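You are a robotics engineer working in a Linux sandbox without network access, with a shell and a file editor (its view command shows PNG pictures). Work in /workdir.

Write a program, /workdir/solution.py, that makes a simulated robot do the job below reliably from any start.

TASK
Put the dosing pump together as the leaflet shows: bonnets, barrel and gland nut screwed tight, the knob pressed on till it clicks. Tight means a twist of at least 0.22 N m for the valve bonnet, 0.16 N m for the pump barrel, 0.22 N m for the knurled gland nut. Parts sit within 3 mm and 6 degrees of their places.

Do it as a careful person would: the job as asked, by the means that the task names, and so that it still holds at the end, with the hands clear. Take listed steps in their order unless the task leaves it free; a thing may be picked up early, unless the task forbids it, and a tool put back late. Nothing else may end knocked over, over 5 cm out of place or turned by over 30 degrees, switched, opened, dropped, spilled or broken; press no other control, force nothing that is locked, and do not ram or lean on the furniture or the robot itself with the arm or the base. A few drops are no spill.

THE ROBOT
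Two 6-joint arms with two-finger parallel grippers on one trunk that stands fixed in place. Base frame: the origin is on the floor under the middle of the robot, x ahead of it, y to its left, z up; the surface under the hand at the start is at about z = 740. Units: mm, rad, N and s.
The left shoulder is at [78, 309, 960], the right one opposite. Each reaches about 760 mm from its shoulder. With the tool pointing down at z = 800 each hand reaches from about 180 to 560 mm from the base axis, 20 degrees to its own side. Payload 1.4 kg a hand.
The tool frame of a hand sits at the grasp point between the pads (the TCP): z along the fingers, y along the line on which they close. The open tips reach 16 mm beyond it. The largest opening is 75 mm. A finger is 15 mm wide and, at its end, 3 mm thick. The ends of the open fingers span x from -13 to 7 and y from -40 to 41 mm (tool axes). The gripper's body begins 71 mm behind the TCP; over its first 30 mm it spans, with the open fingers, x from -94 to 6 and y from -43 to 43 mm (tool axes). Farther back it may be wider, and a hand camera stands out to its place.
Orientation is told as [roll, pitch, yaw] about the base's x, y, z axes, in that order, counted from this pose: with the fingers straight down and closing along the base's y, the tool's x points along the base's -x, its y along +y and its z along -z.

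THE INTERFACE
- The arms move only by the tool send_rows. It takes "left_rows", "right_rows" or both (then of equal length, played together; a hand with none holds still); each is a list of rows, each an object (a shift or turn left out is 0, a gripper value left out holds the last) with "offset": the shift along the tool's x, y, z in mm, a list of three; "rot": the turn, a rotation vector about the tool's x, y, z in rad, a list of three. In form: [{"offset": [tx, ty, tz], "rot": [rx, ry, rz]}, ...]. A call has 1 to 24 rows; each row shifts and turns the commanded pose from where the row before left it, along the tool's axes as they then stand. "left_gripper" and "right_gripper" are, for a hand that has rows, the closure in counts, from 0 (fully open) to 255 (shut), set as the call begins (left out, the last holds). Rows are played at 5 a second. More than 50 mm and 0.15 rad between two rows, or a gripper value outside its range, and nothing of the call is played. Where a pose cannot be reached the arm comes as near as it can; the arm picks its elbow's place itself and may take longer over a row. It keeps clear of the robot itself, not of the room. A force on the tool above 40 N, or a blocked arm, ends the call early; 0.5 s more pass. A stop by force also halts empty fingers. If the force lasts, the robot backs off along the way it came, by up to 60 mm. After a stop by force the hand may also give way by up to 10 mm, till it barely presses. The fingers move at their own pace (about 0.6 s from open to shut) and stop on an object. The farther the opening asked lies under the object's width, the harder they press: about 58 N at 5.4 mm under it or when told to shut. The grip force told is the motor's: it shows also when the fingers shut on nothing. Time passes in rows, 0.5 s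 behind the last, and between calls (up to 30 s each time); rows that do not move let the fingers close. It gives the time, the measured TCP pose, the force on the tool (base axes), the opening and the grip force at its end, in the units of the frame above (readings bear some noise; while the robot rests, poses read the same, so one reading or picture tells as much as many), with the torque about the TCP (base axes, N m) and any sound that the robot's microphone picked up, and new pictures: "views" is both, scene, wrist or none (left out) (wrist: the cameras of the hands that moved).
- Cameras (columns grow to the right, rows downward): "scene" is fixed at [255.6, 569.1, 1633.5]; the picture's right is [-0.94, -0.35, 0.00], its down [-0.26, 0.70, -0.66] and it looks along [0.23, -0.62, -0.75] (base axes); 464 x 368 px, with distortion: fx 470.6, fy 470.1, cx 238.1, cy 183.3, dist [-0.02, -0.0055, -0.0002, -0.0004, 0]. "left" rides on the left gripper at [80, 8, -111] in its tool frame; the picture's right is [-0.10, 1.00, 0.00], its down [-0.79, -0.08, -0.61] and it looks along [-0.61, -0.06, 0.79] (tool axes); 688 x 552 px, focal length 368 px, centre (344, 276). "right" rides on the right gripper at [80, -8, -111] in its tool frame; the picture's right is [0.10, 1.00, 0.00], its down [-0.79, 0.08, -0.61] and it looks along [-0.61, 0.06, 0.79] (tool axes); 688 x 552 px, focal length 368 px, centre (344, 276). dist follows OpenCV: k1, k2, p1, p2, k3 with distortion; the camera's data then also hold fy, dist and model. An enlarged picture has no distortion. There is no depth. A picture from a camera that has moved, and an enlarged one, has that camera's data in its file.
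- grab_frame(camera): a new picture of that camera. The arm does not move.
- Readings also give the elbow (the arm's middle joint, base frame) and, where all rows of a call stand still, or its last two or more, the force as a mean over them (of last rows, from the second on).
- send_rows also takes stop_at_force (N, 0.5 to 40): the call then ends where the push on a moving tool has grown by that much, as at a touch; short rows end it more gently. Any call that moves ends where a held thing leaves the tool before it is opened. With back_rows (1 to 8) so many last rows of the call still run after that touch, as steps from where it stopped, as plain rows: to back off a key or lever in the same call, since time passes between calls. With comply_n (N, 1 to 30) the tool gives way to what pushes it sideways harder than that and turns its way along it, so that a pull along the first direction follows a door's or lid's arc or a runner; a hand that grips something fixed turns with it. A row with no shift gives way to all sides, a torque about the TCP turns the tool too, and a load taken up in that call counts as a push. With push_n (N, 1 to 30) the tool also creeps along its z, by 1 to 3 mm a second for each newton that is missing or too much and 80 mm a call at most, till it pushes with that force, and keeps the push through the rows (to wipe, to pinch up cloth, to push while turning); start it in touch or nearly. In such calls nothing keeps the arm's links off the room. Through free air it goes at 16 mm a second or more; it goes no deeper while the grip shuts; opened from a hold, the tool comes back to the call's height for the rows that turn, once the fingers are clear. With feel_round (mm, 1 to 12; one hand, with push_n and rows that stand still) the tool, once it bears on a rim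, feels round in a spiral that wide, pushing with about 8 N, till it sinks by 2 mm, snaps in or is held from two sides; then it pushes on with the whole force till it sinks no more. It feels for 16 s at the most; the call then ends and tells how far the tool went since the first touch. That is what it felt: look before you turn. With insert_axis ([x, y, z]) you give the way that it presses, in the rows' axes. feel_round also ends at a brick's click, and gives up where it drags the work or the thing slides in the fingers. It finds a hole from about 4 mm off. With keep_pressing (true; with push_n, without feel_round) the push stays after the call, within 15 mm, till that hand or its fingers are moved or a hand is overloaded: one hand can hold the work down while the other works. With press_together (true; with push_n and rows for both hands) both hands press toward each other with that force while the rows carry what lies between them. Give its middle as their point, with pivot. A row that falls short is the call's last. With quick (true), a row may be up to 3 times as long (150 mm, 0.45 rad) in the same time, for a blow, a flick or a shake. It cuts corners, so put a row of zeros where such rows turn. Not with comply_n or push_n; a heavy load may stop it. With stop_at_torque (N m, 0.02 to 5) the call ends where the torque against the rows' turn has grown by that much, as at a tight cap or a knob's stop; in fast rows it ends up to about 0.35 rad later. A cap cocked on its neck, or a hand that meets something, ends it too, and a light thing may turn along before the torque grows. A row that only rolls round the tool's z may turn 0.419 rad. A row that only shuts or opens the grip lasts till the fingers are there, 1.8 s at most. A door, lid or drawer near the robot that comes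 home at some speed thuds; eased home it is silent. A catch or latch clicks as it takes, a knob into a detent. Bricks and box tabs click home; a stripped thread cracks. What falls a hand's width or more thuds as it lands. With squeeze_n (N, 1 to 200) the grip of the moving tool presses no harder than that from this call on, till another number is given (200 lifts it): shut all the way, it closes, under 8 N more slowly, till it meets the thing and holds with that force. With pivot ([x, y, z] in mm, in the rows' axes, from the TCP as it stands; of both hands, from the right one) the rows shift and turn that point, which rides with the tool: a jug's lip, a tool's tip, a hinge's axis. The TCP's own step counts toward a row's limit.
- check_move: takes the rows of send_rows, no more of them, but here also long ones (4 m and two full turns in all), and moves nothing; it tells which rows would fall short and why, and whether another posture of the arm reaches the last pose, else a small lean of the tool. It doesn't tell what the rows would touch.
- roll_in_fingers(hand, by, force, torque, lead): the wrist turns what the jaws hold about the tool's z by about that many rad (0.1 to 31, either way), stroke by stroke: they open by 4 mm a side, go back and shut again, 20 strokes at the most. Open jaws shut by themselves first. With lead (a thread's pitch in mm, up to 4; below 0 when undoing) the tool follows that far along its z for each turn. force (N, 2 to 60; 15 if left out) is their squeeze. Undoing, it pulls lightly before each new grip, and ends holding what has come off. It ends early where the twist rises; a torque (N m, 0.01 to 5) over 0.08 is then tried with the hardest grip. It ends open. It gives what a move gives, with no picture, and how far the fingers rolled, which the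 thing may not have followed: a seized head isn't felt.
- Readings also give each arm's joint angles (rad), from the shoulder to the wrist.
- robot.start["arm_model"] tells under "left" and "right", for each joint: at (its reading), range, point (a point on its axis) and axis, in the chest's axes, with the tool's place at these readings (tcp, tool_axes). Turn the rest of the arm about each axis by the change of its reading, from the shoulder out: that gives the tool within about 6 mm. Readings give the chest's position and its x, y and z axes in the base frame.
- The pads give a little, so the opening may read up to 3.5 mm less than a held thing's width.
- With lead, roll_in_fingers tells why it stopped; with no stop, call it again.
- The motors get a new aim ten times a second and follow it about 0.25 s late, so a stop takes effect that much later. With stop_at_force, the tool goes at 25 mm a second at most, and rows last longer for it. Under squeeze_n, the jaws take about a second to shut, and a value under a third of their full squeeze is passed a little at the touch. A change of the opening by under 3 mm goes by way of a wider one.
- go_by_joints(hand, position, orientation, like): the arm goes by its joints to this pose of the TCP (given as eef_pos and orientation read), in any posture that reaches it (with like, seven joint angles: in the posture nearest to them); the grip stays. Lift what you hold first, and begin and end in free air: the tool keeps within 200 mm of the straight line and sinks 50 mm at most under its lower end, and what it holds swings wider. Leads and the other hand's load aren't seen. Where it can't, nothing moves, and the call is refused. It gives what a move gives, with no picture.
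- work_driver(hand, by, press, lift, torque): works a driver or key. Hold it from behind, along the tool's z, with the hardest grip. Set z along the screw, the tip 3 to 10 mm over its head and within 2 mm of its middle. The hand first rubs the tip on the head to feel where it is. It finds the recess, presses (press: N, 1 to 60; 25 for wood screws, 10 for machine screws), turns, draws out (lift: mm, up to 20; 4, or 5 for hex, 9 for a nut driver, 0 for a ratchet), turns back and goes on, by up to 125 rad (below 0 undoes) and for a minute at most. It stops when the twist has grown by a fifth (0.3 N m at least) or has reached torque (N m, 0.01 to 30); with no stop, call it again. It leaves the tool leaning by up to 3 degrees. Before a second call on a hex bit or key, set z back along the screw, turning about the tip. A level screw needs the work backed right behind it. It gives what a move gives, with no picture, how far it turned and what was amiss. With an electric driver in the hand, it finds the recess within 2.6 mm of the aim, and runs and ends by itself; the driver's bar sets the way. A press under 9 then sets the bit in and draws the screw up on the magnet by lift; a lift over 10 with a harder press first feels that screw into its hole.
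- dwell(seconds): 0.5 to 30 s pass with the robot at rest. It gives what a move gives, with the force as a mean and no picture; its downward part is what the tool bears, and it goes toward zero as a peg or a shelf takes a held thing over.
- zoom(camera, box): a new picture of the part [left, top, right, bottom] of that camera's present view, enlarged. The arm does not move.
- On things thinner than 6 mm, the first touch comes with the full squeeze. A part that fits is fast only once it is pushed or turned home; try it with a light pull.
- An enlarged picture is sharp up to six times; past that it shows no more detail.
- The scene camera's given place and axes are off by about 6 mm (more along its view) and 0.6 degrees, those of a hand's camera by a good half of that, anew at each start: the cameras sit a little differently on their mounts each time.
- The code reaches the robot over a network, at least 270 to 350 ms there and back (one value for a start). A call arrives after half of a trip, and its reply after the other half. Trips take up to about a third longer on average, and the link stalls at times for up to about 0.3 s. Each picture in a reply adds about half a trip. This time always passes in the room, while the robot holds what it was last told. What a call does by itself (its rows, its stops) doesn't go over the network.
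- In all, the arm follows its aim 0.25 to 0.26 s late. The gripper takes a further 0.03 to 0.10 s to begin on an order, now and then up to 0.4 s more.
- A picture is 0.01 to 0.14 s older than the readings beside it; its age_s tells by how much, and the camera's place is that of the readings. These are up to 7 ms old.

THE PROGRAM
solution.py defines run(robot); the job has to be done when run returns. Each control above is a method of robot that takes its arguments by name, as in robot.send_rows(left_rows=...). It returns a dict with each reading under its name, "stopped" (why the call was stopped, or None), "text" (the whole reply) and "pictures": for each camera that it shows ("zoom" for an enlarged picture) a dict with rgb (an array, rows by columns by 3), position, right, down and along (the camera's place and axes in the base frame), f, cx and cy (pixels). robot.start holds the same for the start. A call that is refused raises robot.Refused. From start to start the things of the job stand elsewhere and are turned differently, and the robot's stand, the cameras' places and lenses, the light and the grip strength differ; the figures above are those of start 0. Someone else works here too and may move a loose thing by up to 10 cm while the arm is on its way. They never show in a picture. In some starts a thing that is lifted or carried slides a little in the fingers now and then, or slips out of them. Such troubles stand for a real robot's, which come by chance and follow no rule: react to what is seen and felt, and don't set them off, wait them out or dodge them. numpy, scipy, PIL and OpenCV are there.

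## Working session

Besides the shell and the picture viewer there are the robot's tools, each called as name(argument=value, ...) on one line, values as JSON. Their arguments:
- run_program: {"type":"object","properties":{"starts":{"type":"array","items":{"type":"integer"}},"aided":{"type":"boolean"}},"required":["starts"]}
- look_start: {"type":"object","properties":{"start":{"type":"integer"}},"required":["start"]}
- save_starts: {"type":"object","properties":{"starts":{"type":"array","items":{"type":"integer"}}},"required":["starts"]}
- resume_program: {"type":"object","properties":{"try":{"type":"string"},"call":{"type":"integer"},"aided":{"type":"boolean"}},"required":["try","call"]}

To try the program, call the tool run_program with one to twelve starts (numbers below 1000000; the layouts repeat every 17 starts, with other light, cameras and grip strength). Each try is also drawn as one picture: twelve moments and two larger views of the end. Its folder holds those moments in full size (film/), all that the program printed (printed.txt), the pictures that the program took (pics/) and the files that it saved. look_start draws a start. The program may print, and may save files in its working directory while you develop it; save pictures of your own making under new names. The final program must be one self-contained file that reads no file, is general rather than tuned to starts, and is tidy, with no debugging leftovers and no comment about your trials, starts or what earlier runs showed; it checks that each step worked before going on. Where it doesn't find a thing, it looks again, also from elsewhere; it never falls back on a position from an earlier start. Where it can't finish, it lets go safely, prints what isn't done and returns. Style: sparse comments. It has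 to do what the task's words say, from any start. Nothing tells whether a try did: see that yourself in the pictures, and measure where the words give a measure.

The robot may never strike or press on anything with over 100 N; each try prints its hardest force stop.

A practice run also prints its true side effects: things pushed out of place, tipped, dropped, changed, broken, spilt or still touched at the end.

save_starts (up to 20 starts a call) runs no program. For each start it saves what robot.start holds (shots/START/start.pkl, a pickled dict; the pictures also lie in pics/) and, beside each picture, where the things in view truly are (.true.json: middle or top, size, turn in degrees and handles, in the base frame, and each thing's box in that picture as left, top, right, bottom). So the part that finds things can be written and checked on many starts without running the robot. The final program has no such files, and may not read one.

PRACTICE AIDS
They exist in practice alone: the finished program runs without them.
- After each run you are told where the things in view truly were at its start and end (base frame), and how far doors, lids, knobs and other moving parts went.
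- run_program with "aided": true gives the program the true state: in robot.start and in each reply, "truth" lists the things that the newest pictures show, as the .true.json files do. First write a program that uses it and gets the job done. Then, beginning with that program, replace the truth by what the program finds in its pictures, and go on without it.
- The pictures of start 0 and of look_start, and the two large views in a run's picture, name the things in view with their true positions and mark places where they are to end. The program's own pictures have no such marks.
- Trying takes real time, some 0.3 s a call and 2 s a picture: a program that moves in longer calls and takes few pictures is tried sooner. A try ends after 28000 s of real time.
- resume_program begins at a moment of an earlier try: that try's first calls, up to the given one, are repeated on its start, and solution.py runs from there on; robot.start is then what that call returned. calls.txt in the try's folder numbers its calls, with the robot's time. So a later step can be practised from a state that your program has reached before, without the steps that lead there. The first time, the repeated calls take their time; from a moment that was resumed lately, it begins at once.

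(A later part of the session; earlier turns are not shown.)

```bash
cd /workdir; cat src/vision.py src/coil.py
```

```text
def sample(image, uv):
    flat = np.float32(uv).reshape(-1, 2)
    flat = np.resize(flat, (-(-len(flat) // 1024), 1024, 2))
    out = cv2.remap(image, flat, None, cv2.INTER_LINEAR, borderMode=cv2.BORDER_REPLICATE)
    return out.reshape(-1, *image.shape[2:])[:uv.size // 2].reshape(uv.shape[:-1] + image.shape[2:])


def ramp(x, low, high):
    return np.clip((x - low) / (high - low), 0, 1)


def thin(points, count):
    return points[np.linspace(0, len(points) - 1, min(count, len(points))).astype(int)]


def facing(middle, axis):
    """Axes of a round part with its x turned to the camera, and the step of the angle it is seen from."""
    toward = -unit(middle)
    cos = (toward * axis).sum(-1)
    x = unit(toward - cos[..., None] * axis + 1e-9)
    axes = np.stack([x, np.cross(axis, x), axis + 0 * x], -1)
    return axes, np.round(np.degrees(np.arccos(np.clip(cos, -1, 1))) / 3).astype(int)


Sight = namedtuple("Sight", "shape middle axis covariance score")


class View:
    """A picture from a hand camera; all places are in the camera's own frame."""

    def __init__(self, rgb, f, centre, free, table):
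        self.rgb, self.f, self.centre, self.table = np.float32(rgb), f, centre, np.float32(table)
        self.free = np.pad(free[2:-2, 2:-2], 2)
        self.smooth = cv2.GaussianBlur(self.rgb, (0, 0), 0.7)
        self.maps, self.smaller = {}, {}

    def pixel(self, P):
        return P[..., :2] / np.maximum(P[..., 2:], 1) * self.f + self.centre

    def ray(self, uv):
        d = (uv - self.centre) / self.f
        return np.concatenate([d, np.ones_like(d[..., :1])], -1)

    def shows(self, uv):
        h, w = self.free.shape
        i = np.clip(uv + .5, 0, [w - 1, h - 1]).astype(int)
        return self.free[i[..., 1], i[..., 0]] > 0

    def hide(self, shape, middle, axis):
        """Leave out what a held part covers."""
        x, a = unit(np.cross(axis, middle)), np.arange(24)[:, None] * np.pi / 12
        circle = np.cos(a) * x + np.sin(a) * np.cross(axis, x)
        rims = [self.pixel(middle + (z - shape.height / 2) * axis + (r + 1.5) * circle) for r, z in shape.profile[:, :2]]
        for pair in zip(rims, rims[1:] + rims):
            cv2.fillConvexPoly(self.free, cv2.convexHull(np.int32(np.vstack(pair))), 0)
        self.smaller = {}

    def reduced(self, distance, density):
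        """The picture scaled down to about so many pixels per mm at that distance."""
        k = int(max(1, round(self.f / distance / density)))
        if k > 1 and k not in self.smaller:
            h, w = (n // k for n in self.free.shape)
            rgb = cv2.resize(self.rgb[:h * k, :w * k], (w, h), interpolation=cv2.INTER_AREA)
            free = self.free[k // 2:h * k:k, k // 2:w * k:k]
            self.smaller[k] = View(rgb, self.f / k, (self.centre + .5) / k - .5, free, self.table)
        return self.smaller.get(k, self)

    def map(self, name):
        if not self.maps:
            gx, gy = (cv2.Sobel(self.smooth, -1, k, 1 - k, scale=1 / 8) for k in (1, 0))
            light = (self.smooth.mean(2) + 30) ** 2
            xx, xy, yy = ((a * b).sum(2) / light for a, b in ((gx, gx), (gx, gy), (gy, gy)))
            power = [np.sqrt(np.maximum(xx * np.cos(a) ** 2 + xy * np.sin(2 * a) + yy * np.sin(a) ** 2, 0))
                     for a in np.float32(np.arange(8) * np.pi / 8)]
            lines = [np.maximum(power[k] - 1.5 * power[k - 4], 0) for k in range(8)]
            lines = np.array([cv2.GaussianBlur(cv2.dilate(g / (g + .04), np.ones((3, 3))), (0, 0), 1) for g in lines])
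            r, g, b = np.moveaxis(self.smooth / self.table * np.float32([.58, .78, 1]), 2, 0)
            blue, top = (b - r) / (b + r + .15), np.maximum(np.maximum(r, g), b)
            grey = ramp(blue, .15, .08) * ramp(blue, -.22, -.12)
            warm, green = ramp(blue, -.15, -.3), (g - b) / np.maximum(r - b, .05)
            rough = np.sqrt(xx + yy)
            self.maps = {"lines": lines - .7 * lines.mean(0), "white": grey * ramp(top, .6, 1),
                         "grey": grey * ramp(top, .3, .5), "black": ramp(top, .36, .2),
                         "red": warm * ramp(green, .45, .3), "yellow": warm * ramp(green, .45, .6),
                         "table": ramp(blue, .1, .17) * ramp(top, .25, .4) * ramp(rough, .12, .05),
                         "sparkle": cv2.GaussianBlur(ramp(rough, .05, .25), (0, 0), .8)}
        return self.maps[name]

    def scores(self, shape, middles, axis, count, coarse=False):
        """How well the edges, the colour and the colour just outside match with the part's middle at each place."""
        axes, steps = facing(middles, axis)
        steps = steps // 2 * 2
        out = np.zeros((len(middles), 3))
        lines, paint = self.map("lines"), self.map(shape.paint)
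        for step in np.unique(steps):
            pick = steps == step
            E, face, halo = shape.aspect(step)
            turn = np.float32(axes[pick].transpose(1, 0, 2))
            middle = np.float32(middles[pick].T[..., None])

            def pixels(P):
                X, Y, Z = turn @ np.float32(P - [0, 0, shape.height / 2]).T + middle
                k = np.float32(self.f) / np.maximum(Z, 1)
                return X * k + np.float32(self.centre[0]), Y * k + np.float32(self.centre[1])

            def cells(u, v):
                h, w = self.free.shape
                i = np.clip(v + .5, 0, h - 1).astype(np.int32) * w + np.clip(u + .5, 0, w - 1).astype(np.int32)
                return i, self.free.ravel()[i]

            E = thin(E[E[:, 6] >= .5 * coarse], count)
            (u, v), (u1, v1) = pixels(E[:, :3]), pixels(E[:, :3] + E[:, 3:6])
            way = (np.arctan2(v1 - v, u1 - u) * (8 / np.pi) + 12.5).astype(np.int32) & 7
            i, seen = cells(u, v)
            weight = np.float32(E[:, 6])
            total = np.maximum(seen @ weight, .8 * weight.sum())
            out[pick, 0] = lines.ravel()[way * self.free.size + i] * seen @ weight / total
            for k, P in ((1, thin(face, count // 2)), (2, thin(halo, count // 3))):
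                i, seen = cells(*pixels(P))
                out[pick, k] = (paint.ravel()[i] * seen).sum(1) / np.maximum(seen.sum(1), .7 * len(P))
        return out

    def nearest_edges(self, uv, normal, reach):
        steps = np.arange(-reach - 1, reach + 1.1, .5)
        line = uv[:, None] + steps[:, None] * normal[:, None]
        along = (normal[:, ::-1] * [1, -1])[:, None]
        colour = sum(sample(self.smooth, line + k * along) for k in (-1.2, 0, 1.2)) / 3
        slope = norm(colour[:, 2:] - colour[:, :-2], axis=-1)
        a, b, c, steps = slope[:, :-2], slope[:, 1:-1], slope[:, 2:], steps[2:-2]
        strength = b / (b + .06 * (colour[:, 2:-2].mean(-1) + 30)) * ((b >= a) & (b > c))
        best = np.arange(len(uv)), (strength * np.exp(-.5 * (steps / (.6 * reach)) ** 2)).argmax(1)
        a, b, c = a[best], b[best], c[best]
        return steps[best[1]] + np.clip(.25 * (a - c) / np.minimum(a - 2 * b + c, -1e-9), -.5, .5), strength[best]

    def pull(self, P, D, weight, about, reach, clear=True):
        """Normal equations for the shift and the turn about a point that lay these edge points on the picture's."""
        uv = self.pixel(P)
        normal = unit(self.pixel(P + .01 * D) - uv + 1e-12)[:, ::-1] * [1, -1]
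        seen = self.shows(uv) * weight * clear
        miss, strength = self.nearest_edges(uv, normal, reach)
        G = self.f / P[:, 2:] * np.c_[normal, -(normal * P[:, :2]).sum(1) / P[:, 2]]
        score = (seen * strength * np.exp(-.5 * miss ** 2)).sum() / max(seen.sum(), .25 * weight.sum())
        return np.c_[G, np.cross(P - about, G)], miss, seen * strength, score

    def refine(self, shape, middle, axis, slack, tilt=0.05, depth=0.05, clear=None):
        """Fit a part within `slack` mm of the place given; `clear` tells which points about its middle aren't hidden."""
        start = np.r_[middle, axis]
        ray, distance = unit(middle), norm(middle)
        prior = np.zeros((6, 6))
        prior[:3, :3] = np.eye(3) / 30 ** 2 + np.outer(ray, ray) / (depth * distance) ** 2
        prior[3:, 3:] = np.eye(3) / tilt ** 2
        first, step = max(2.5, slack * self.f / distance), None
        for reach in np.r_[np.geomspace(first, 2, 3 + int(first > 5)), 2, 2]:
            before, (axes, step) = step, facing(middle, axis)
            E = shape.aspect(int(step))[0]
            P = (E[:, :3] - [0, 0, shape.height / 2]) @ axes.T
            if step != before:
                seen = True if clear is None else clear(P)
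            J, miss, weight, score = self.pull(P + middle, E[:, 3:6] @ axes.T, E[:, 6], middle, reach, seen)
            J[:, 3:] = np.cross(J[:, 3:], axis)
            x, H = robust_step(J, miss, weight, reach, prior, np.r_[middle, axis] - start)
            middle, axis = middle + x[:3], unit(axis + x[3:])
        ray, distance = unit(middle), norm(middle)
        floor = np.diag([.12 ** 2] * 3 + [.006 ** 2] * 3) * 1.0
        floor[:3, :3] += np.outer(ray, ray) * distance ** 2 * (.005 ** 2 + (.2 * distance / self.f / shape.radius) ** 2)
        return Sight(shape, middle, axis, np.linalg.inv(H) + floor, score)


def robust_step(J, miss, weight, reach, prior, drift):
    x = np.zeros(J.shape[1])
    for _ in range(3):
        w = weight / (1 + ((miss - J @ x) / (.3 * reach)) ** 2) * min(1, 40 / max(weight.sum(), 1)) / .35 ** 2
        H = J.T @ (J * w[:, None]) + prior
        x = np.linalg.solve(H, J.T @ (w * miss) - prior @ drift)
    return x, H


def peaks(places, values, spacing, count, least):
    values, out = values.copy(), []
    while len(out) < count and len(values) and values.max() > least:
        out.append(values.argmax())
        values[norm(places - places[out[-1]], axis=1) < spacing] = -np.inf
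    return out


def merit(shape, scores):
    edges, paint, halo = np.moveaxis(scores, -1, 0)
    if shape.paint == "sparkle":
        return .3 * edges + paint - halo
    return edges + .3 * paint - (0 if shape.paint == "grey" else .3 * halo)


def candidates(view, shape, up, drop, axis, count, region):
    """Likely places, within a region, for the middle of a part that lies `drop` below the camera."""
    h, w = view.free.shape
    uv = np.stack(np.meshgrid(np.arange(3, w - 3, 2), np.arange(3, h - 3, 2)), -1).reshape(-1, 2)
    width = int(shape.size * view.f / drop) * 2 + 1
    likely = cv2.blur(view.map(shape.paint), (width, width)) > (.04 if shape.kind == "piston" else .12)
    uv = uv[(likely & (view.free > 0))[uv[:, 1], uv[:, 0]]]
    rays = view.ray(uv)
    middles = rays * (drop / np.maximum(-rays @ up, 1e-3))[:, None]
    middles = middles[region(middles)]
    if len(middles) > 1500:
        rough = merit(shape, view.scores(shape, middles, axis, 20, coarse=True))
        middles = middles[np.argsort(-rough)[:1500]]
    rough = merit(shape, view.scores(shape, middles, axis, 90))
    return [(rough[i], middles[i]) for i in peaks(middles, rough, shape.radius, count, .2)]


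# Sections of a finger: tool z, near and far tool x, thickness.
FINGER = np.array([(15, 6, -6, 3), (0, 7, -18, 4.6), (-20, 7, -34, 8), (-36, 7, -46, 14.5), (-52, 8, -60, 24),
                   (-70, 8, -70, 24)])


def finger_edges(width):
    near, far = np.array([5.8, 0, 14.9]), np.array([-5.85, 0, 14.9])
    lines = [(near + [0, 2.9, 0], [7, 4.55, 0], 20), (near, near + [0, 2.9, 0], 4), (near, far, 12),
             (far, [-25.6, 0, -10], 30)]
    E = np.vstack([np.c_[np.linspace(a, b, n + 4)[2:-2] + [0, width / 2, 0], np.tile(unit(np.subtract(b, a)), (n, 1))]
                   for a, b, n in lines])
    E = np.vstack([E, E * [1, -1, 1, 1, -1, 1]])
    return E[:, :3], E[:, 3:]


def mask_fingers(view, tool, width, margin):
    """Mark the gripper in the view; `tool` is the tool's pose in the camera's frame."""
    hulls = [[(x, y, z) for x in (8, -60) for y in (-70, 70) for z in (-62, -75)]]
    for side in (1, -1):
        for pair in zip(FINGER, FINGER[1:]):
            hulls.append([(x, side * (width / 2 + y), z) for z, *xs, thick in pair for x in xs for y in (0, thick)])
    mask = np.zeros_like(view.free)
    for hull in hulls:
        cv2.fillConvexPoly(mask, cv2.convexHull(np.int32(view.pixel(apply(tool, hull)))), 1)
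    mask[int(max(0, view.pixel(apply(tool, [8, 0, -62]))[1])):] = 1
    grow = int(margin * view.f / 140) * 2 + 1
    return 1 - cv2.dilate(mask, np.ones((grow, grow)))


def fit_fingers(view, tool, width):
    """The tool's pose in the camera's frame, as the open fingers show it; and how well they matched."""
    P, D = finger_edges(width)
    small = view.reduced(140, 1.5)
    grid = np.arange(-9, 9.1, .6)
    shifts = np.stack(np.meshgrid(grid, grid, np.arange(-12, 13, 3.)), -1).reshape(-1, 1, 3)
    Q, way = apply(tool, P), small.pixel(apply(tool, P + D)) - small.pixel(apply(tool, P))
    way = np.round(np.arctan2(way[:, 1], way[:, 0]) * 8 / np.pi + 4).astype(int) % 8
    i = np.clip(small.pixel(Q + shifts) + .5, 0, np.array(small.free.shape[::-1]) - 1).astype(int)
    x = np.r_[shifts[small.map("lines")[way, i[..., 1], i[..., 0]].mean(1).argmax(), 0], 0, 0, 0]
    prior = np.diag(1 / np.r_[3, 3, 5, [.006] * 3] ** 2)
    for reach in (8, 5, 3, 2, 2):
        T = pose(rot(x[3:]), x[:3]) @ tool
        J, miss, weight, score = view.pull(apply(T, P), D @ T[:3, :3].T, np.ones(len(P)), x[:3], reach)
        x = x + robust_step(J, miss, weight, reach, prior, x)[0]
    return pose(rot(x[3:]), x[:3]) @ tool, score


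COIL_TURNS = np.linspace(0, 6, 1200)
COIL_RISE = np.interp(COIL_TURNS, [0, 1, 5, 6], [-7.15, -5.45, 5.45, 7.15])
DENSITY, HALF = 4, 48


def wire_bands(image):
    bands = cv2.GaussianBlur(image, (0, 0), .9) - cv2.GaussianBlur(image, (0, 0), 3)
    return bands / np.sqrt(cv2.GaussianBlur(bands ** 2, (0, 0), 5) + .04 ** 2)


def draw_coil(axis, phase, distance, scale):
    """The spring's wire as it shows straight ahead, light along its middle and dark at its sides."""
    x = unit(np.cross([1e-3, 1e-4, 1], axis))
    a = (2 * np.pi * COIL_TURNS + phase)[:, None]
    P = 6.15 * (np.cos(a) * x + np.sin(a) * np.cross(axis, x)) + COIL_RISE[:, None] * axis
    uv = P[:, :2] / (1 + P[:, 2:] / distance)
    across, t = unit(np.gradient(uv, axis=0) + 1e-9)[:, ::-1] * [1, -1], np.linspace(-1, 1, 11)
    order = np.argsort(-P[:, 2])
    i = np.int32(np.clip((uv[order, None] + .95 * t[:, None] * across[order, None]) * DENSITY * scale + HALF + .5, 0, 2 * HALF))
    image = np.full((2 * HALF + 1,) * 2, .3, np.float32)
    image[i[..., 1], i[..., 0]] = 1 - t ** 2
    return wire_bands(image * .6)


def fit_coil(view, middle, axes, slack, clear=None):
    """Match the spring's wire near a place, starting from each of these axes."""
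    distance, ray = norm(middle), unit(middle)
    R = rot(unit(np.cross(UP, ray) + 1e-12) * np.arccos(ray[2]))
    n = HALF + int(slack * DENSITY) + 2
    grid = np.stack(np.meshgrid(*[np.arange(-n, n + 1) / DENSITY] * 2), -1) @ R[:, :2].T + middle
    view = view.reduced(middle[2], 1.3 * DENSITY)
    uv = view.pixel(grid)
    seen = np.float32(view.shows(uv) if clear is None else view.shows(uv) & clear(grid))
    patch = wire_bands(sample(np.sqrt(view.rgb[..., 0] / 255), uv)) * cv2.erode(seen, np.ones((5, 5)))

    def match(axis, phase, scale, low, high):
        drawn = draw_coil(axis, phase, distance, scale)
        window = (slice(low[1], high[1] + 2 * HALF + 1), slice(low[0], high[0] + 2 * HALF + 1))
        shown = np.maximum(cv2.matchTemplate(seen[window], drawn ** 2, cv2.TM_CCORR) / (drawn ** 2).sum(), .6)
        fit = cv2.matchTemplate(patch[window], drawn, cv2.TM_CCORR) / (drawn ** 2).sum() / np.sqrt(shown)
        return fit.max(), low + cv2.minMaxLoc(fit)[3]

    last = np.full(2, 2 * (n - HALF))
    starts = [(*match(axis, phase, 1, last * 0, last), axis, phase, 1)
              for axis in np.reshape(axes, (-1, 3)) @ R for phase in np.arange(8) * np.pi / 4]
    fits = []
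    for best in sorted(starts, key=lambda s: -s[0])[:4]:
        for step in (.16, .08, .08, .04, .04, .02):
            for change in np.vstack([np.eye(5), -np.eye(5)]) * step:
                _, at, axis, phase, scale = best
                trial = unit(axis + change[:3]), phase + 4 * change[3], scale + .3 * change[4]
                best = max(best, (*match(*trial, np.maximum(at - 3, 0), np.minimum(at + 3, last)), *trial), key=lambda s: s[0])
        fits.append(best)
    score, at, axis, _, scale = max(fits, key=lambda s: s[0])
    middle = (middle + R[:, :2] @ (at - last / 2) / DENSITY) / scale
    covariance = block_diag(np.eye(3) * .35 ** 2 + np.outer(ray, ray) * (.03 * distance) ** 2, np.eye(3) * .06 ** 2)
    return Sight(SHAPES["spring"], middle, R @ axis, covariance, score)
```

```bash
cd /workdir; cat src/world.py src/scene.py
```

```text
class Rig:
    """An arm's true geometry: the chain of its readings, and the errors that the hand camera reveals."""
    # Joint offsets, sag under the hand's weight, gear play, shift of the shoulder, tilt of the camera.
    MEAN = np.r_[np.zeros(6), rad([0, 1, 2.5, 6.5, 9, 0]), rad([-.15, -.1, 0, 0, -.05, -.05]), np.zeros(3), rad([0, -.3, 0])]
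    SPREAD = np.r_[rad([1.5, 1.5, 1.5, 2.5, 2.5, 2.5]), rad([.01, 1.5, 1.5, 2.5, 4, .01]), rad([.12] * 6), [8, 8, 6], rad([.3] * 3)]
    WOBBLE, STRAINED = np.r_[[.4] * 3, rad([.12] * 3)], np.r_[[4] * 3, rad([1.2] * 3)]

    def __init__(self, world, start, hand):
        self.world, self.slot = world, world.add(self.MEAN, self.SPREAD)
        self.chain = Chain(start["arm_model"][hand], np.array(start["chest position"]))
        self.told_mount = inv(read_pose(start, hand)) @ camera_pose(start["pictures"][hand])
        self.finger_mount = self.told_mount
        self.last = None

    @property
    def errors(self):
        return self.world.x[self.slot]

    @property
    def mount(self):
        tilt = pose(rot(self.errors[21:]), [0, 0, 0])
        return tilt @ self.finger_mount

    def levers(self, q):
        T, points, axes = self.chain.fk(q, True)
        return (np.cross(apply(T, [-44, 0, -110])[..., None, :] - points, -UP) * axes).sum(-1) / 1000

    def bend(self, q, sense):
        """What the joints' true angles exceed their readings by."""
        return self.errors[:6] + self.errors[6:12] * self.levers(q) + self.errors[12:18] * sense

    def touch_up(self, q):
        """The leftover error seen in the newest picture, which holds only near its posture."""
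        if self.last is None:
            return np.zeros(6)
        return np.multiply.outer(np.exp(-((q - self.last.q) ** 2).sum(-1) / .4 ** 2), self.last.wobble)

    def tool(self, q, sense=0):
        return twisted(shifted(self.chain.fk(q + self.bend(q, sense)), self.errors[18:21]), self.touch_up(q))

    def joints(self, T, sense=0):
        """The readings at which the tool truly has this pose, and the stretch of the elbow."""
        T = shifted(T, -self.errors[18:21])
        q = self.chain.ik(T)[0] - self.errors[:6]
        true, stretch = self.chain.ik(twisted(T, -self.touch_up(q)))
        return true - self.bend(true - self.bend(q, 0), sense), stretch

    def linear(self, q, sense):
        """The tool's pose, and its shift and turn for each error term."""
        T, points, axes = self.chain.fk(q + self.bend(q, sense), True)
        turn = np.c_[np.cross(axes, T[:3, 3] - points), axes]
        twists = np.vstack([turn, turn * self.levers(q)[:, None], turn * sense[:, None], np.eye(6)[:3],
                            np.c_[np.zeros((3, 3)), T[:3, :3].T]])
        return shifted(T, self.errors[18:21]), twists


class Thing:
    def __init__(self, world, shape, middle, axis, floor, spread):
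        """`floor` is the height of what it stands on, if that is known."""
        self.world, self.shape, self.kind, self.axis, self.floor = world, shape, shape.kind, axis, floor
        self.rest = None if floor is None else floor + shape.height / 2
        self.slot = world.add(middle, np.full(3, spread))
        self.size, self.evidence, self.loose = shape.size, 0, shape.kind not in ("port", "boss")

    @property
    def middle(self):
        return self.world.x[self.slot]

    @property
    def bottom(self):
        return self.middle - self.axis * self.shape.height / 2

    def distance(self, P):
        d = P - self.bottom
        z = d @ self.axis
        return self.shape.distance(np.sqrt(np.maximum((d * d).sum(-1) - z * z, 0)), z)


class Box:
    def __init__(self, T, half):
        self.T, self.half, self.middle, self.size = T, np.array(half, float), T[:3, 3], norm(half)

    def distance(self, P):
        d = np.abs((P - self.middle) @ self.T[:3, :3]) - self.half
        return norm(np.maximum(d, 0), axis=-1) + np.minimum(d.max(-1), 0)


class Look:
    def __init__(self, rig, q, sense, view):
        self.rig, self.q, self.sense, self.view = rig, q, sense, view
        self.sights, self.wobble, self.spread = [], np.zeros(6), Rig.WOBBLE

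    @property
    def camera(self):
        return twisted(self.rig.linear(self.q, self.sense)[0], self.wobble) @ self.rig.mount


class World:
    """Least squares over the arms' errors and the places of the things, from all pictures so far."""
    OPEN = 16

    def __init__(self):
        self.x, self.H, self.b = np.zeros(0), np.zeros((0, 0)), np.zeros(0)
        self.covariance, self.looks, self.standing = np.zeros((0, 0)), [], []

    def add(self, mean, spread):
        n, weight = len(self.x), 1 / np.square(spread)
        self.x, self.b = np.r_[self.x, mean], np.r_[self.b, weight * mean]
        self.H, self.covariance = block_diag(self.H, np.diag(weight)), block_diag(self.covariance, np.diag(1 / weight))
        return slice(n, len(self.x))

    def thing(self, shape, middle, axis=UP, floor=None, spread=100):
        thing = Thing(self, shape, middle, axis, floor, spread)
        if floor is not None:
            self.standing.append(thing)
        return thing

    def residuals(self, look, sights):
        T, twists = look.rig.linear(look.q, look.sense)
        C = T @ look.rig.mount
        R, misses, motions = C[:3, :3].T, [], []
        J = np.zeros((6 * len(sights), len(self.x)))
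        for k, (thing, sight) in enumerate(sights):
            misses += [sight.middle - R @ (thing.middle - C[:3, 3]), (sight.axis - R @ thing.axis) * (thing.axis[2] == 1)]
            motions.append(np.block([[-R, R @ skew(thing.middle - T[:3, 3])], [0 * R, R @ skew(thing.axis) * (thing.axis[2] == 1)]]))
            J[6 * k:6 * k + 3, thing.slot] = R
        A = np.vstack(motions)
        J[:, look.rig.slot] = A @ twists.T
        return np.concatenate(misses), J, A * look.spread

    def mismatch(self, look, thing, sight):
        r, J, A = self.residuals(look, [(thing, sight)])
        return r @ np.linalg.solve(J @ self.covariance @ J.T + A @ A.T + sight.covariance, r)

    def doubt(self, look, thing):
        """How far the thing may be from where this picture should show it, across the line of sight."""
        _, J, A = self.residuals(look, [(thing, Sight(None, thing.middle, thing.axis, None, 0))])
        across = skew(unit(apply(inv(look.camera), thing.middle)))
        return np.sqrt(np.linalg.eigvalsh(across @ (J @ self.covariance @ J.T + A @ A.T)[:3, :3] @ across.T)[-1])

    def normal(self, look, trust):
        r, J, A = self.residuals(look, look.sights)
        scale = np.ones(len(look.sights))
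        for _ in range(1 if trust else 3):
            W = np.linalg.inv(block_diag(*[s.covariance * k for (_, s), k in zip(look.sights, scale)]) + A @ A.T)
            wobble = A.T @ W @ r
            left = (r - A @ wobble).reshape(-1, 6)
            scale = [1 + e @ np.linalg.solve(s.covariance, e) / 10 for e, (_, s) in zip(left, look.sights)]
        look.wobble = wobble * look.spread
        H = J.T @ W @ J
        return H, J.T @ W @ r + H @ self.x

    def see(self, look, thing, sight):
        look.sights.append((thing, sight))
        if look not in self.looks:
            self.looks.append(look)

    def solve(self, rounds=3):
        while len(self.looks) > self.OPEN:
            H, b = self.normal(self.looks.pop(0), False)
            self.H, self.b = self.H + H, self.b + b
        for k in range(rounds):
            H, b = self.H.copy(), self.b.copy()
            for thing in self.standing:
                z = thing.slot.stop - 1
                weight = 1 / (.3 ** 2 + (self.x[z] - thing.rest) ** 2 * (k > 0) / 3)
                H[z, z] += weight
                b[z] += weight * thing.rest
            for look in self.looks:
                more = self.normal(look, k == 0)
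                H, b = H + more[0], b + more[1]
            self.covariance = np.linalg.inv(H)
            self.x = self.covariance @ b
        for look in self.looks:
            self.normal(look, False)
            if look.spread is Rig.WOBBLE:
                look.rig.last = look


COUNT = {"nut": 1, "barrel": 1, "bush": 1, "ring": 1, "knob": 1, "piston": 1, "boss": 1, "bonnet": 2, "seat": 2,
         "poppet": 2, "port": 2, "spring": 2}
DECK, SPACING = 779.75, 78.0


def quality(view, sight):
    edges, paint, halo = view.scores(sight.shape, sight.middle[None], sight.axis, 200)[0]
    return sight.score + .3 * edges + .3 * paint - (0 if sight.shape.paint == "grey" else .3 * halo)


class Scene(World):
    def __init__(self):
        super().__init__()
        self.things, self.boxes, self.leaflet, self.tray = [], [], None, None

    def of(self, kind):
        return [thing for thing in self.things if thing.kind == kind]

    def loose(self, kind):
        return [thing for thing in self.of(kind) if thing.loose]

    def forget(self, thing):
        self.things.remove(thing)

    def unhidden(self, look, thing, lower=0):
        """A test of which points about the thing's middle, in the camera's axes, have nothing before them."""
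        C, middle = look.camera, thing.middle
        start = max(1, -lower)
        way, tests = unit(C[:3, 3] - middle), []
        for solid in self.things + self.boxes:
            along = (solid.middle - middle) @ way
            if solid is not thing and norm(solid.middle - middle - max(along, 0) * way) < solid.size + thing.size:
                reach = solid.size + thing.size
                tests.append((solid, np.arange(max(start, along - reach), along + reach, 1 + solid.size / 40)[:, None]))

        def clear(P):
            P = (P @ C[:3, :3].T + middle)[..., None, :]
            rays = unit(C[:3, 3] - P)
            return np.all([solid.distance(P + steps * rays).min(-1, initial=1) > .2 for solid, steps in tests], 0)
        return clear

    def locate(self, look, thing, slack):
        """Look for a thing round the place where the picture should show it."""
        C, shape = look.camera, thing.shape
        middle, axis, clear = apply(inv(C), thing.middle), thing.axis @ C[:3, :3], self.unhidden(look, thing)
        if middle[2] < 40 or not look.view.shows(look.view.pixel(middle + shape.radius * ROSE)).any():
            return None
        if thing.kind == "spring":
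            if look.view.f / middle[2] < 2:
                return None
            return fit_coil(look.view, middle, axis, slack, lambda P: clear(P - middle))
        if slack > 2:
            coarse = look.view.reduced(middle[2], 1)
            grid = np.linspace(-slack, slack, int(min(slack, 25)) * 2 + 1)
            places = middle + np.stack(np.meshgrid(grid, grid, 0), -1).reshape(-1, 3)
            middle = places[merit(shape, coarse.scores(shape, places, axis, 90)).argmax()]
        sight = look.view.reduced(middle[2], 2).refine(shape, middle, axis, 2, clear=clear)
        return look.view.reduced(middle[2], 5).refine(shape, sight.middle, axis, .4, clear=clear)

    def discover(self, look, shape, floor, count, trust):
        """Sights of upright parts anywhere in the picture; `trust` is how much their size and tilt may be off."""
        C = look.camera
        up, drop = C[2, :3], C[2, 3] - floor - shape.height / 2
        view = look.view.reduced(drop, 1.2)
        for _, middle in candidates(view, shape, up, drop, up, count, lambda P: self.in_workspace(apply(C, P))):
            sight = view.refine(shape, middle, up, 3, tilt=trust / 2, depth=trust / 2)
            off = np.hypot(-sight.middle @ up / drop - 1, norm(sight.axis - up) / 2) / trust
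            yield sight._replace(score=quality(view, sight) - .04 * off ** 2)

    def settle(self, look, sight):
        """Add a part in whatever pose it has, resting on what is under it."""
        C, shape = look.camera, sight.shape
        middle, axis = apply(C, sight.middle), C[:3, :3] @ sight.axis
        if shape.kind == "spring" and axis[2] < 0:
            axis = -axis
        axis = UP if axis[2] > .97 else axis
        ray = unit(middle - C[:3, 3])
        places = middle + np.arange(-25, 25, .5)[:, None] * ray
        points = part_points(shape, np.zeros(3), axis)
        gaps = np.min([(places[:, None] + points)[..., 2] - TABLE] + [box.distance(places[:, None] + points) for box in self.boxes], 0).min(1)
        middle = places[(np.abs(gaps) + .1 * norm(places - middle, axis=1)).argmin()]
        floor = min((TABLE, TABLE + 3, TABLE + 8, TABLE + 18, DECK), key=lambda z: abs(z + shape.height / 2 - middle[2]))
        thing = self.thing(shape, middle, axis, floor if axis is UP else None, 1.5)
        self.things.append(thing)
        self.see(look, thing, sight)
        self.solve()
        return thing

    def in_workspace(self, P):
        inside = (P[..., 0] > 100) & (P[..., 0] < 900) & (np.abs(P[..., 1]) < 900)
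        if self.leaflet is None:
            return inside
        x, y, _ = np.moveaxis(apply(inv(self.leaflet), P), -1, 0)
        return inside & ((x < -10) | (np.abs(y) > 215))

    def match(self, look, sights):
        """The largest set of pairs of a known thing and a sight that one error of the camera explains."""
        pairs = [(thing, sight) for sight in sights for thing in self.of(sight.shape.kind)]
        if not pairs:
            return []
        r, J, A = self.residuals(look, pairs)
        S = J @ self.covariance @ J.T + A @ A.T + 2 * block_diag(*[sight.covariance for _, sight in pairs])

        def cost(chosen):
            i = (6 * np.array(chosen)[:, None] + np.arange(6)).ravel()
            return r[i] @ np.linalg.solve(S[np.ix_(i, i)], r[i])

        best, most = [], 0
        for first in range(len(pairs)):
            chosen = [first]
            while True:
                free = [k for k, (thing, sight) in enumerate(pairs)
                        if all(thing is not pairs[j][0] and sight is not pairs[j][1] for j in chosen)]
                least, k = min([(cost(chosen + [k]), k) for k in free], default=(np.inf, 0))
                if least > cost(chosen) + 25:
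                    break
                chosen.append(k)
            value = 30 * len(chosen) - cost(chosen) + .3 * cost([first])
            if value > most:
                best, most = chosen, value
        return [pairs[k] for k in best]

    def sights_in(self, look, kinds, trust):
        found = [sight for kind in kinds for sight in self.discover(look, SHAPES[kind], floor_of(kind), COUNT[kind] + 2, trust)]
        sights = []
        for sight in sorted(found, key=lambda s: -s.score - .15 * (s.shape.kind == "piston")):
            if sight.score > .82 and all(norm(np.cross(unit(sight.middle), s.middle)) > .8 * s.shape.radius for s in sights):
                sights.append(sight)
        return sights

    def take_in(self, look, sights):
        """Match what a wide picture shows with the things known so far; the rest is new."""
        pairs = self.match(look, sights)
        for sight in sights:
            if all(sight is not other for _, other in pairs):
                self.things.append(self.thing(sight.shape, apply(look.camera, sight.middle), UP, floor_of(sight.shape.kind)))
                pairs.append((self.things[-1], sight))
        for thing, sight in pairs:
            self.see(look, thing, sight)
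            thing.evidence += sight.score - .8
        self.solve()

    def make_sense(self, looks):
        """Find the things twice: the first round also corrects the cameras' places, the second relies on them."""
        for trust in (.08, .03):
            todo = [(look, self.sights_in(look, [kind for kind in COUNT if kind != "spring"], trust)) for look in looks]
            for look in looks:
                look.sights = []
            self.things, self.looks = [], []
            self.solve(1)
            while todo:
                k = np.argmax([100 * len(self.match(look, sights)) + len(sights) for look, sights in todo])
                self.take_in(*todo.pop(k))
            self.find_furniture(looks)
        self.choose()
        for look in looks:
            look.sights = [(thing, sight) for thing, sight in look.sights if thing in self.things]
        self.looks = [look for look in looks if look.sights]
        for look in looks:
            self.track(look)
        self.find_furniture(looks)

    def choose(self):
        """Keep the best of each kind, and the three ports that lie in a row."""
        found, self.things = self.things, []
        bosses, ports = ([thing for thing in found if thing.kind == kind] for kind in ("boss", "port"))
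        rows = [(b.middle[:2], p.middle[:2]) for b in bosses for p in ports]
        rows += [((p.middle[:2] + q.middle[:2]) / 2, p.middle[:2]) for p in ports for q in ports]
        rows = [(b, p, 2 * b - p) for b, p in rows if abs(norm(p - b) - SPACING) < 5]
        if rows:
            row = max(rows, key=lambda row: sum(t.evidence for t in bosses + ports for p in row if norm(t.middle[:2] - p) < 7))
            for kind, p in zip(("boss", "port", "port"), row):
                self.things.append(self.thing(SHAPES[kind], np.r_[p, DECK + SHAPES[kind].height / 2], UP, DECK, 3))
        for thing in sorted(found, key=lambda t: -t.evidence):
            apart = all(norm((thing.middle - t.middle)[:2]) > .8 * (thing.shape.radius + t.shape.radius) for t in self.things)
            if thing.floor == TABLE and apart and len(self.of(thing.kind)) < COUNT[thing.kind] and self.in_workspace(thing.middle):
                self.things.append(thing)

    def track(self, look, things=None):
        """Correct the places of the camera and of known things by a picture; gives the things that it confirms."""
        for thing in sorted(self.things if things is None else things, key=lambda t: -t.size):
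            if all(thing is not seen for seen, _ in look.sights):
                sight = self.locate(look, thing, np.clip(3 * self.doubt(look, thing), 1.5, 25))
                log("      track", thing.kind, sight.score, round(self.mismatch(look, thing, sight)), sight.middle - apply(inv(look.camera), thing.middle)) if sight else 0
                if sight is not None and sight.score > LEAST.get(thing.kind, .5) and self.mismatch(look, thing, sight) < 60:
                    self.see(look, thing, sight)
                    if thing.axis is not UP:
                        thing.axis = look.camera[:3, :3] @ sight.axis
        self.solve()
        return [thing for thing, _ in look.sights]

    def in_plain_view(self, look, thing):
        P = apply(inv(look.camera), part_points(thing.shape, thing.middle, thing.axis))
        middle = apply(inv(look.camera), thing.middle)
        return 60 < middle[2] < 400 and np.mean(look.view.shows(look.view.pixel(P)) & self.unhidden(look, thing)(P - middle)) > .9

    def spot(self, look, kind):
        """Add a part of this kind that the picture shows standing where nothing is known to be."""
        for sight in self.sights_in(look, [kind], .03):
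            middle = apply(look.camera, sight.middle)
            if all(norm(level(middle - t.middle)) > .8 * (t.shape.radius + sight.shape.radius) for t in self.things):
                return self.settle(look, sight)

    def notice_moves(self, look, seen):
        """Follow loose parts that someone has put elsewhere."""
        for thing in list(self.things):
            if thing.loose and thing not in seen and thing.kind != "spring" and self.in_plain_view(look, thing):
                if self.spot(look, thing.kind):
                    log("MOVED", thing.kind, thing.middle, self.things[-1].middle)
                    self.forget(thing)

    def find_furniture(self, looks):
        """The leaflet, the pump's body and the tray beside it, as obstacles."""
        plan, along = Plan(looks), np.linspace(-195, 195, 27)
        self.leaflet = plan.fit([("white", [(x, y) for x in (4, 14) for y in along]),
                                 ("table", [(x, y) for x in (-4, -14) for y in along]),
                                 ("table", [(0, y) for y in (-240, -220, 220, 240)] * 2)])
        self.boxes, self.screws = [], []
        if self.leaflet is not None:
            self.boxes.append(Box(self.leaflet @ pose(rot(rad([0, 27, 0])), [103, 0, 115]), [40, 210, 152]))
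        if self.pump is not None:
            tops = CORNERS * [88, 50, 0]
            trays = [self.pump @ pose(np.eye(3), corner * [270, 19.5, 0]) for corner in CORNERS]
            self.tray = max(trays, key=lambda T: plan.read("black", apply(T, np.r_[tops, .9 * tops, 1.1 * tops])).mean())
            self.boxes += [Box(self.tray, [107, 65, 3]), Box(self.tray, [88, 50, 18]), Box(self.pump, [130, 46, 8]),
                           Box(self.pump, [104, 30, DECK - TABLE])]
            self.screws = np.r_[apply(self.tray, CORNERS * [98, 57, 0] + 6 * UP), apply(self.pump, CORNERS * [123, 38, 0] + 11 * UP)]

    @property
    def pump(self):
        if len(self.of("port")) == 2 and len(self.of("boss")) == 1:
            a, b = (port.middle for port in self.of("port"))
            return pose(rot(np.arctan2(*(a - b)[1::-1]) * UP), np.r_[(a + b)[:2] / 2, TABLE])

    def glints(self, looks):
        """Places where a spring may be, the likeliest first."""
        places, values = [], []
        for look in looks:
            C, view = look.camera, look.view
            up, drop = C[2, :3], C[2, 3] - TABLE - 12
            for value, middle in candidates(view, SHAPES["spring"], up, drop, up, 14, lambda P: self.in_workspace(apply(C, P))):
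                p = apply(C, middle)
                ray = p + np.arange(-10, 150, 3.)[:, None] * unit(C[:3, 3] - p)
                if all(thing.distance(ray).min() > 3 for thing in self.things) and all(norm(ray - s, axis=1).min() > 7 for s in self.screws):
                    places.append(p)
                    values.append(value)
        places, values = np.reshape(places, (-1, 3)), np.array(values)
        near = norm(places[:, None] - places, axis=-1) < 12
        support = (near @ values ** 2) ** .5
        return [places[near[i]].mean(0) for i in peaks(places, support, 14, 12, 0)]


class Plan:
    """The table from above, in colour classes, as the pictures show it."""
    CORNER, CELL = np.array([60., -960]), 1.5

    def __init__(self, looks):
        cells = np.stack(np.meshgrid(np.arange(680), np.arange(1280), indexing="ij"), -1)
        P = np.concatenate([self.CORNER + cells * self.CELL, np.full((680, 1280, 1), TABLE + 1.5)], -1)
        sums, count = dict.fromkeys(("white", "black", "table"), 0), 1e-3
        for look in looks:
            Q = np.float32(apply(inv(look.camera), P))
            uv = look.view.pixel(Q)
            weight = look.view.shows(uv) * (Q[..., 2] > 0) * (300 / norm(Q, axis=-1)) ** 4
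            count = count + weight
            for name in sums:
                sums[name] = sums[name] + weight * cv2.remap(look.view.map(name), np.float32(uv), None, cv2.INTER_LINEAR)
        self.maps = {name: np.float32((total + 3e-4) / count) for name, total in sums.items()}

    def read(self, name, P):
        return sample(self.maps[name], ((P[..., :2] - self.CORNER) / self.CELL)[..., ::-1])

    def fit(self, pattern):
        """The pose on the table at which each group of points shows its colour class, if there is one."""
        best, spans, counts = np.array([650., 0, 0]), np.array([300, 600, 1.3]), (41, 61, 27)
        for blur in (5, 2, 1, .5):
            grid = best + np.stack(np.meshgrid(*[np.linspace(-s, s, n) for s, n in zip(spans, counts)]), -1).reshape(-1, 3)
            at, turned, score = np.complex64(grid[:, 0] + 1j * grid[:, 1]), np.complex64(np.exp(1j * grid[:, 2])), 0
            for name, points in pattern:
                image = cv2.GaussianBlur(self.maps[name], (0, 0), blur)
                for x, y in points:
                    p = (at + turned * complex(x, y) - complex(*self.CORNER)) / self.CELL
                    score = score + sample(image, np.stack([p.imag, p.real], -1))
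            best, spans, counts = grid[score.argmax()], 3 * spans / np.subtract(counts, 1), (13, 13, 13)
        if score.max() > .6 * sum(len(points) for _, points in pattern):
            return pose(rot(best[2] * UP), np.r_[best[:2], TABLE])


def level(v):
    return np.r_[v[:2], 0]


def floor_of(kind):
    return DECK if kind in ("port", "boss") else TABLE


ROSE = np.array([[0, 0, 0], [1, 0, 0], [0, 1, 0], [-1, 0, 0], [0, -1, 0]])
CORNERS = np.array([[1, 1, 0], [1, -1, 0], [-1, -1, 0], [-1, 1, 0]])
LEAST = {"spring": .36}
```

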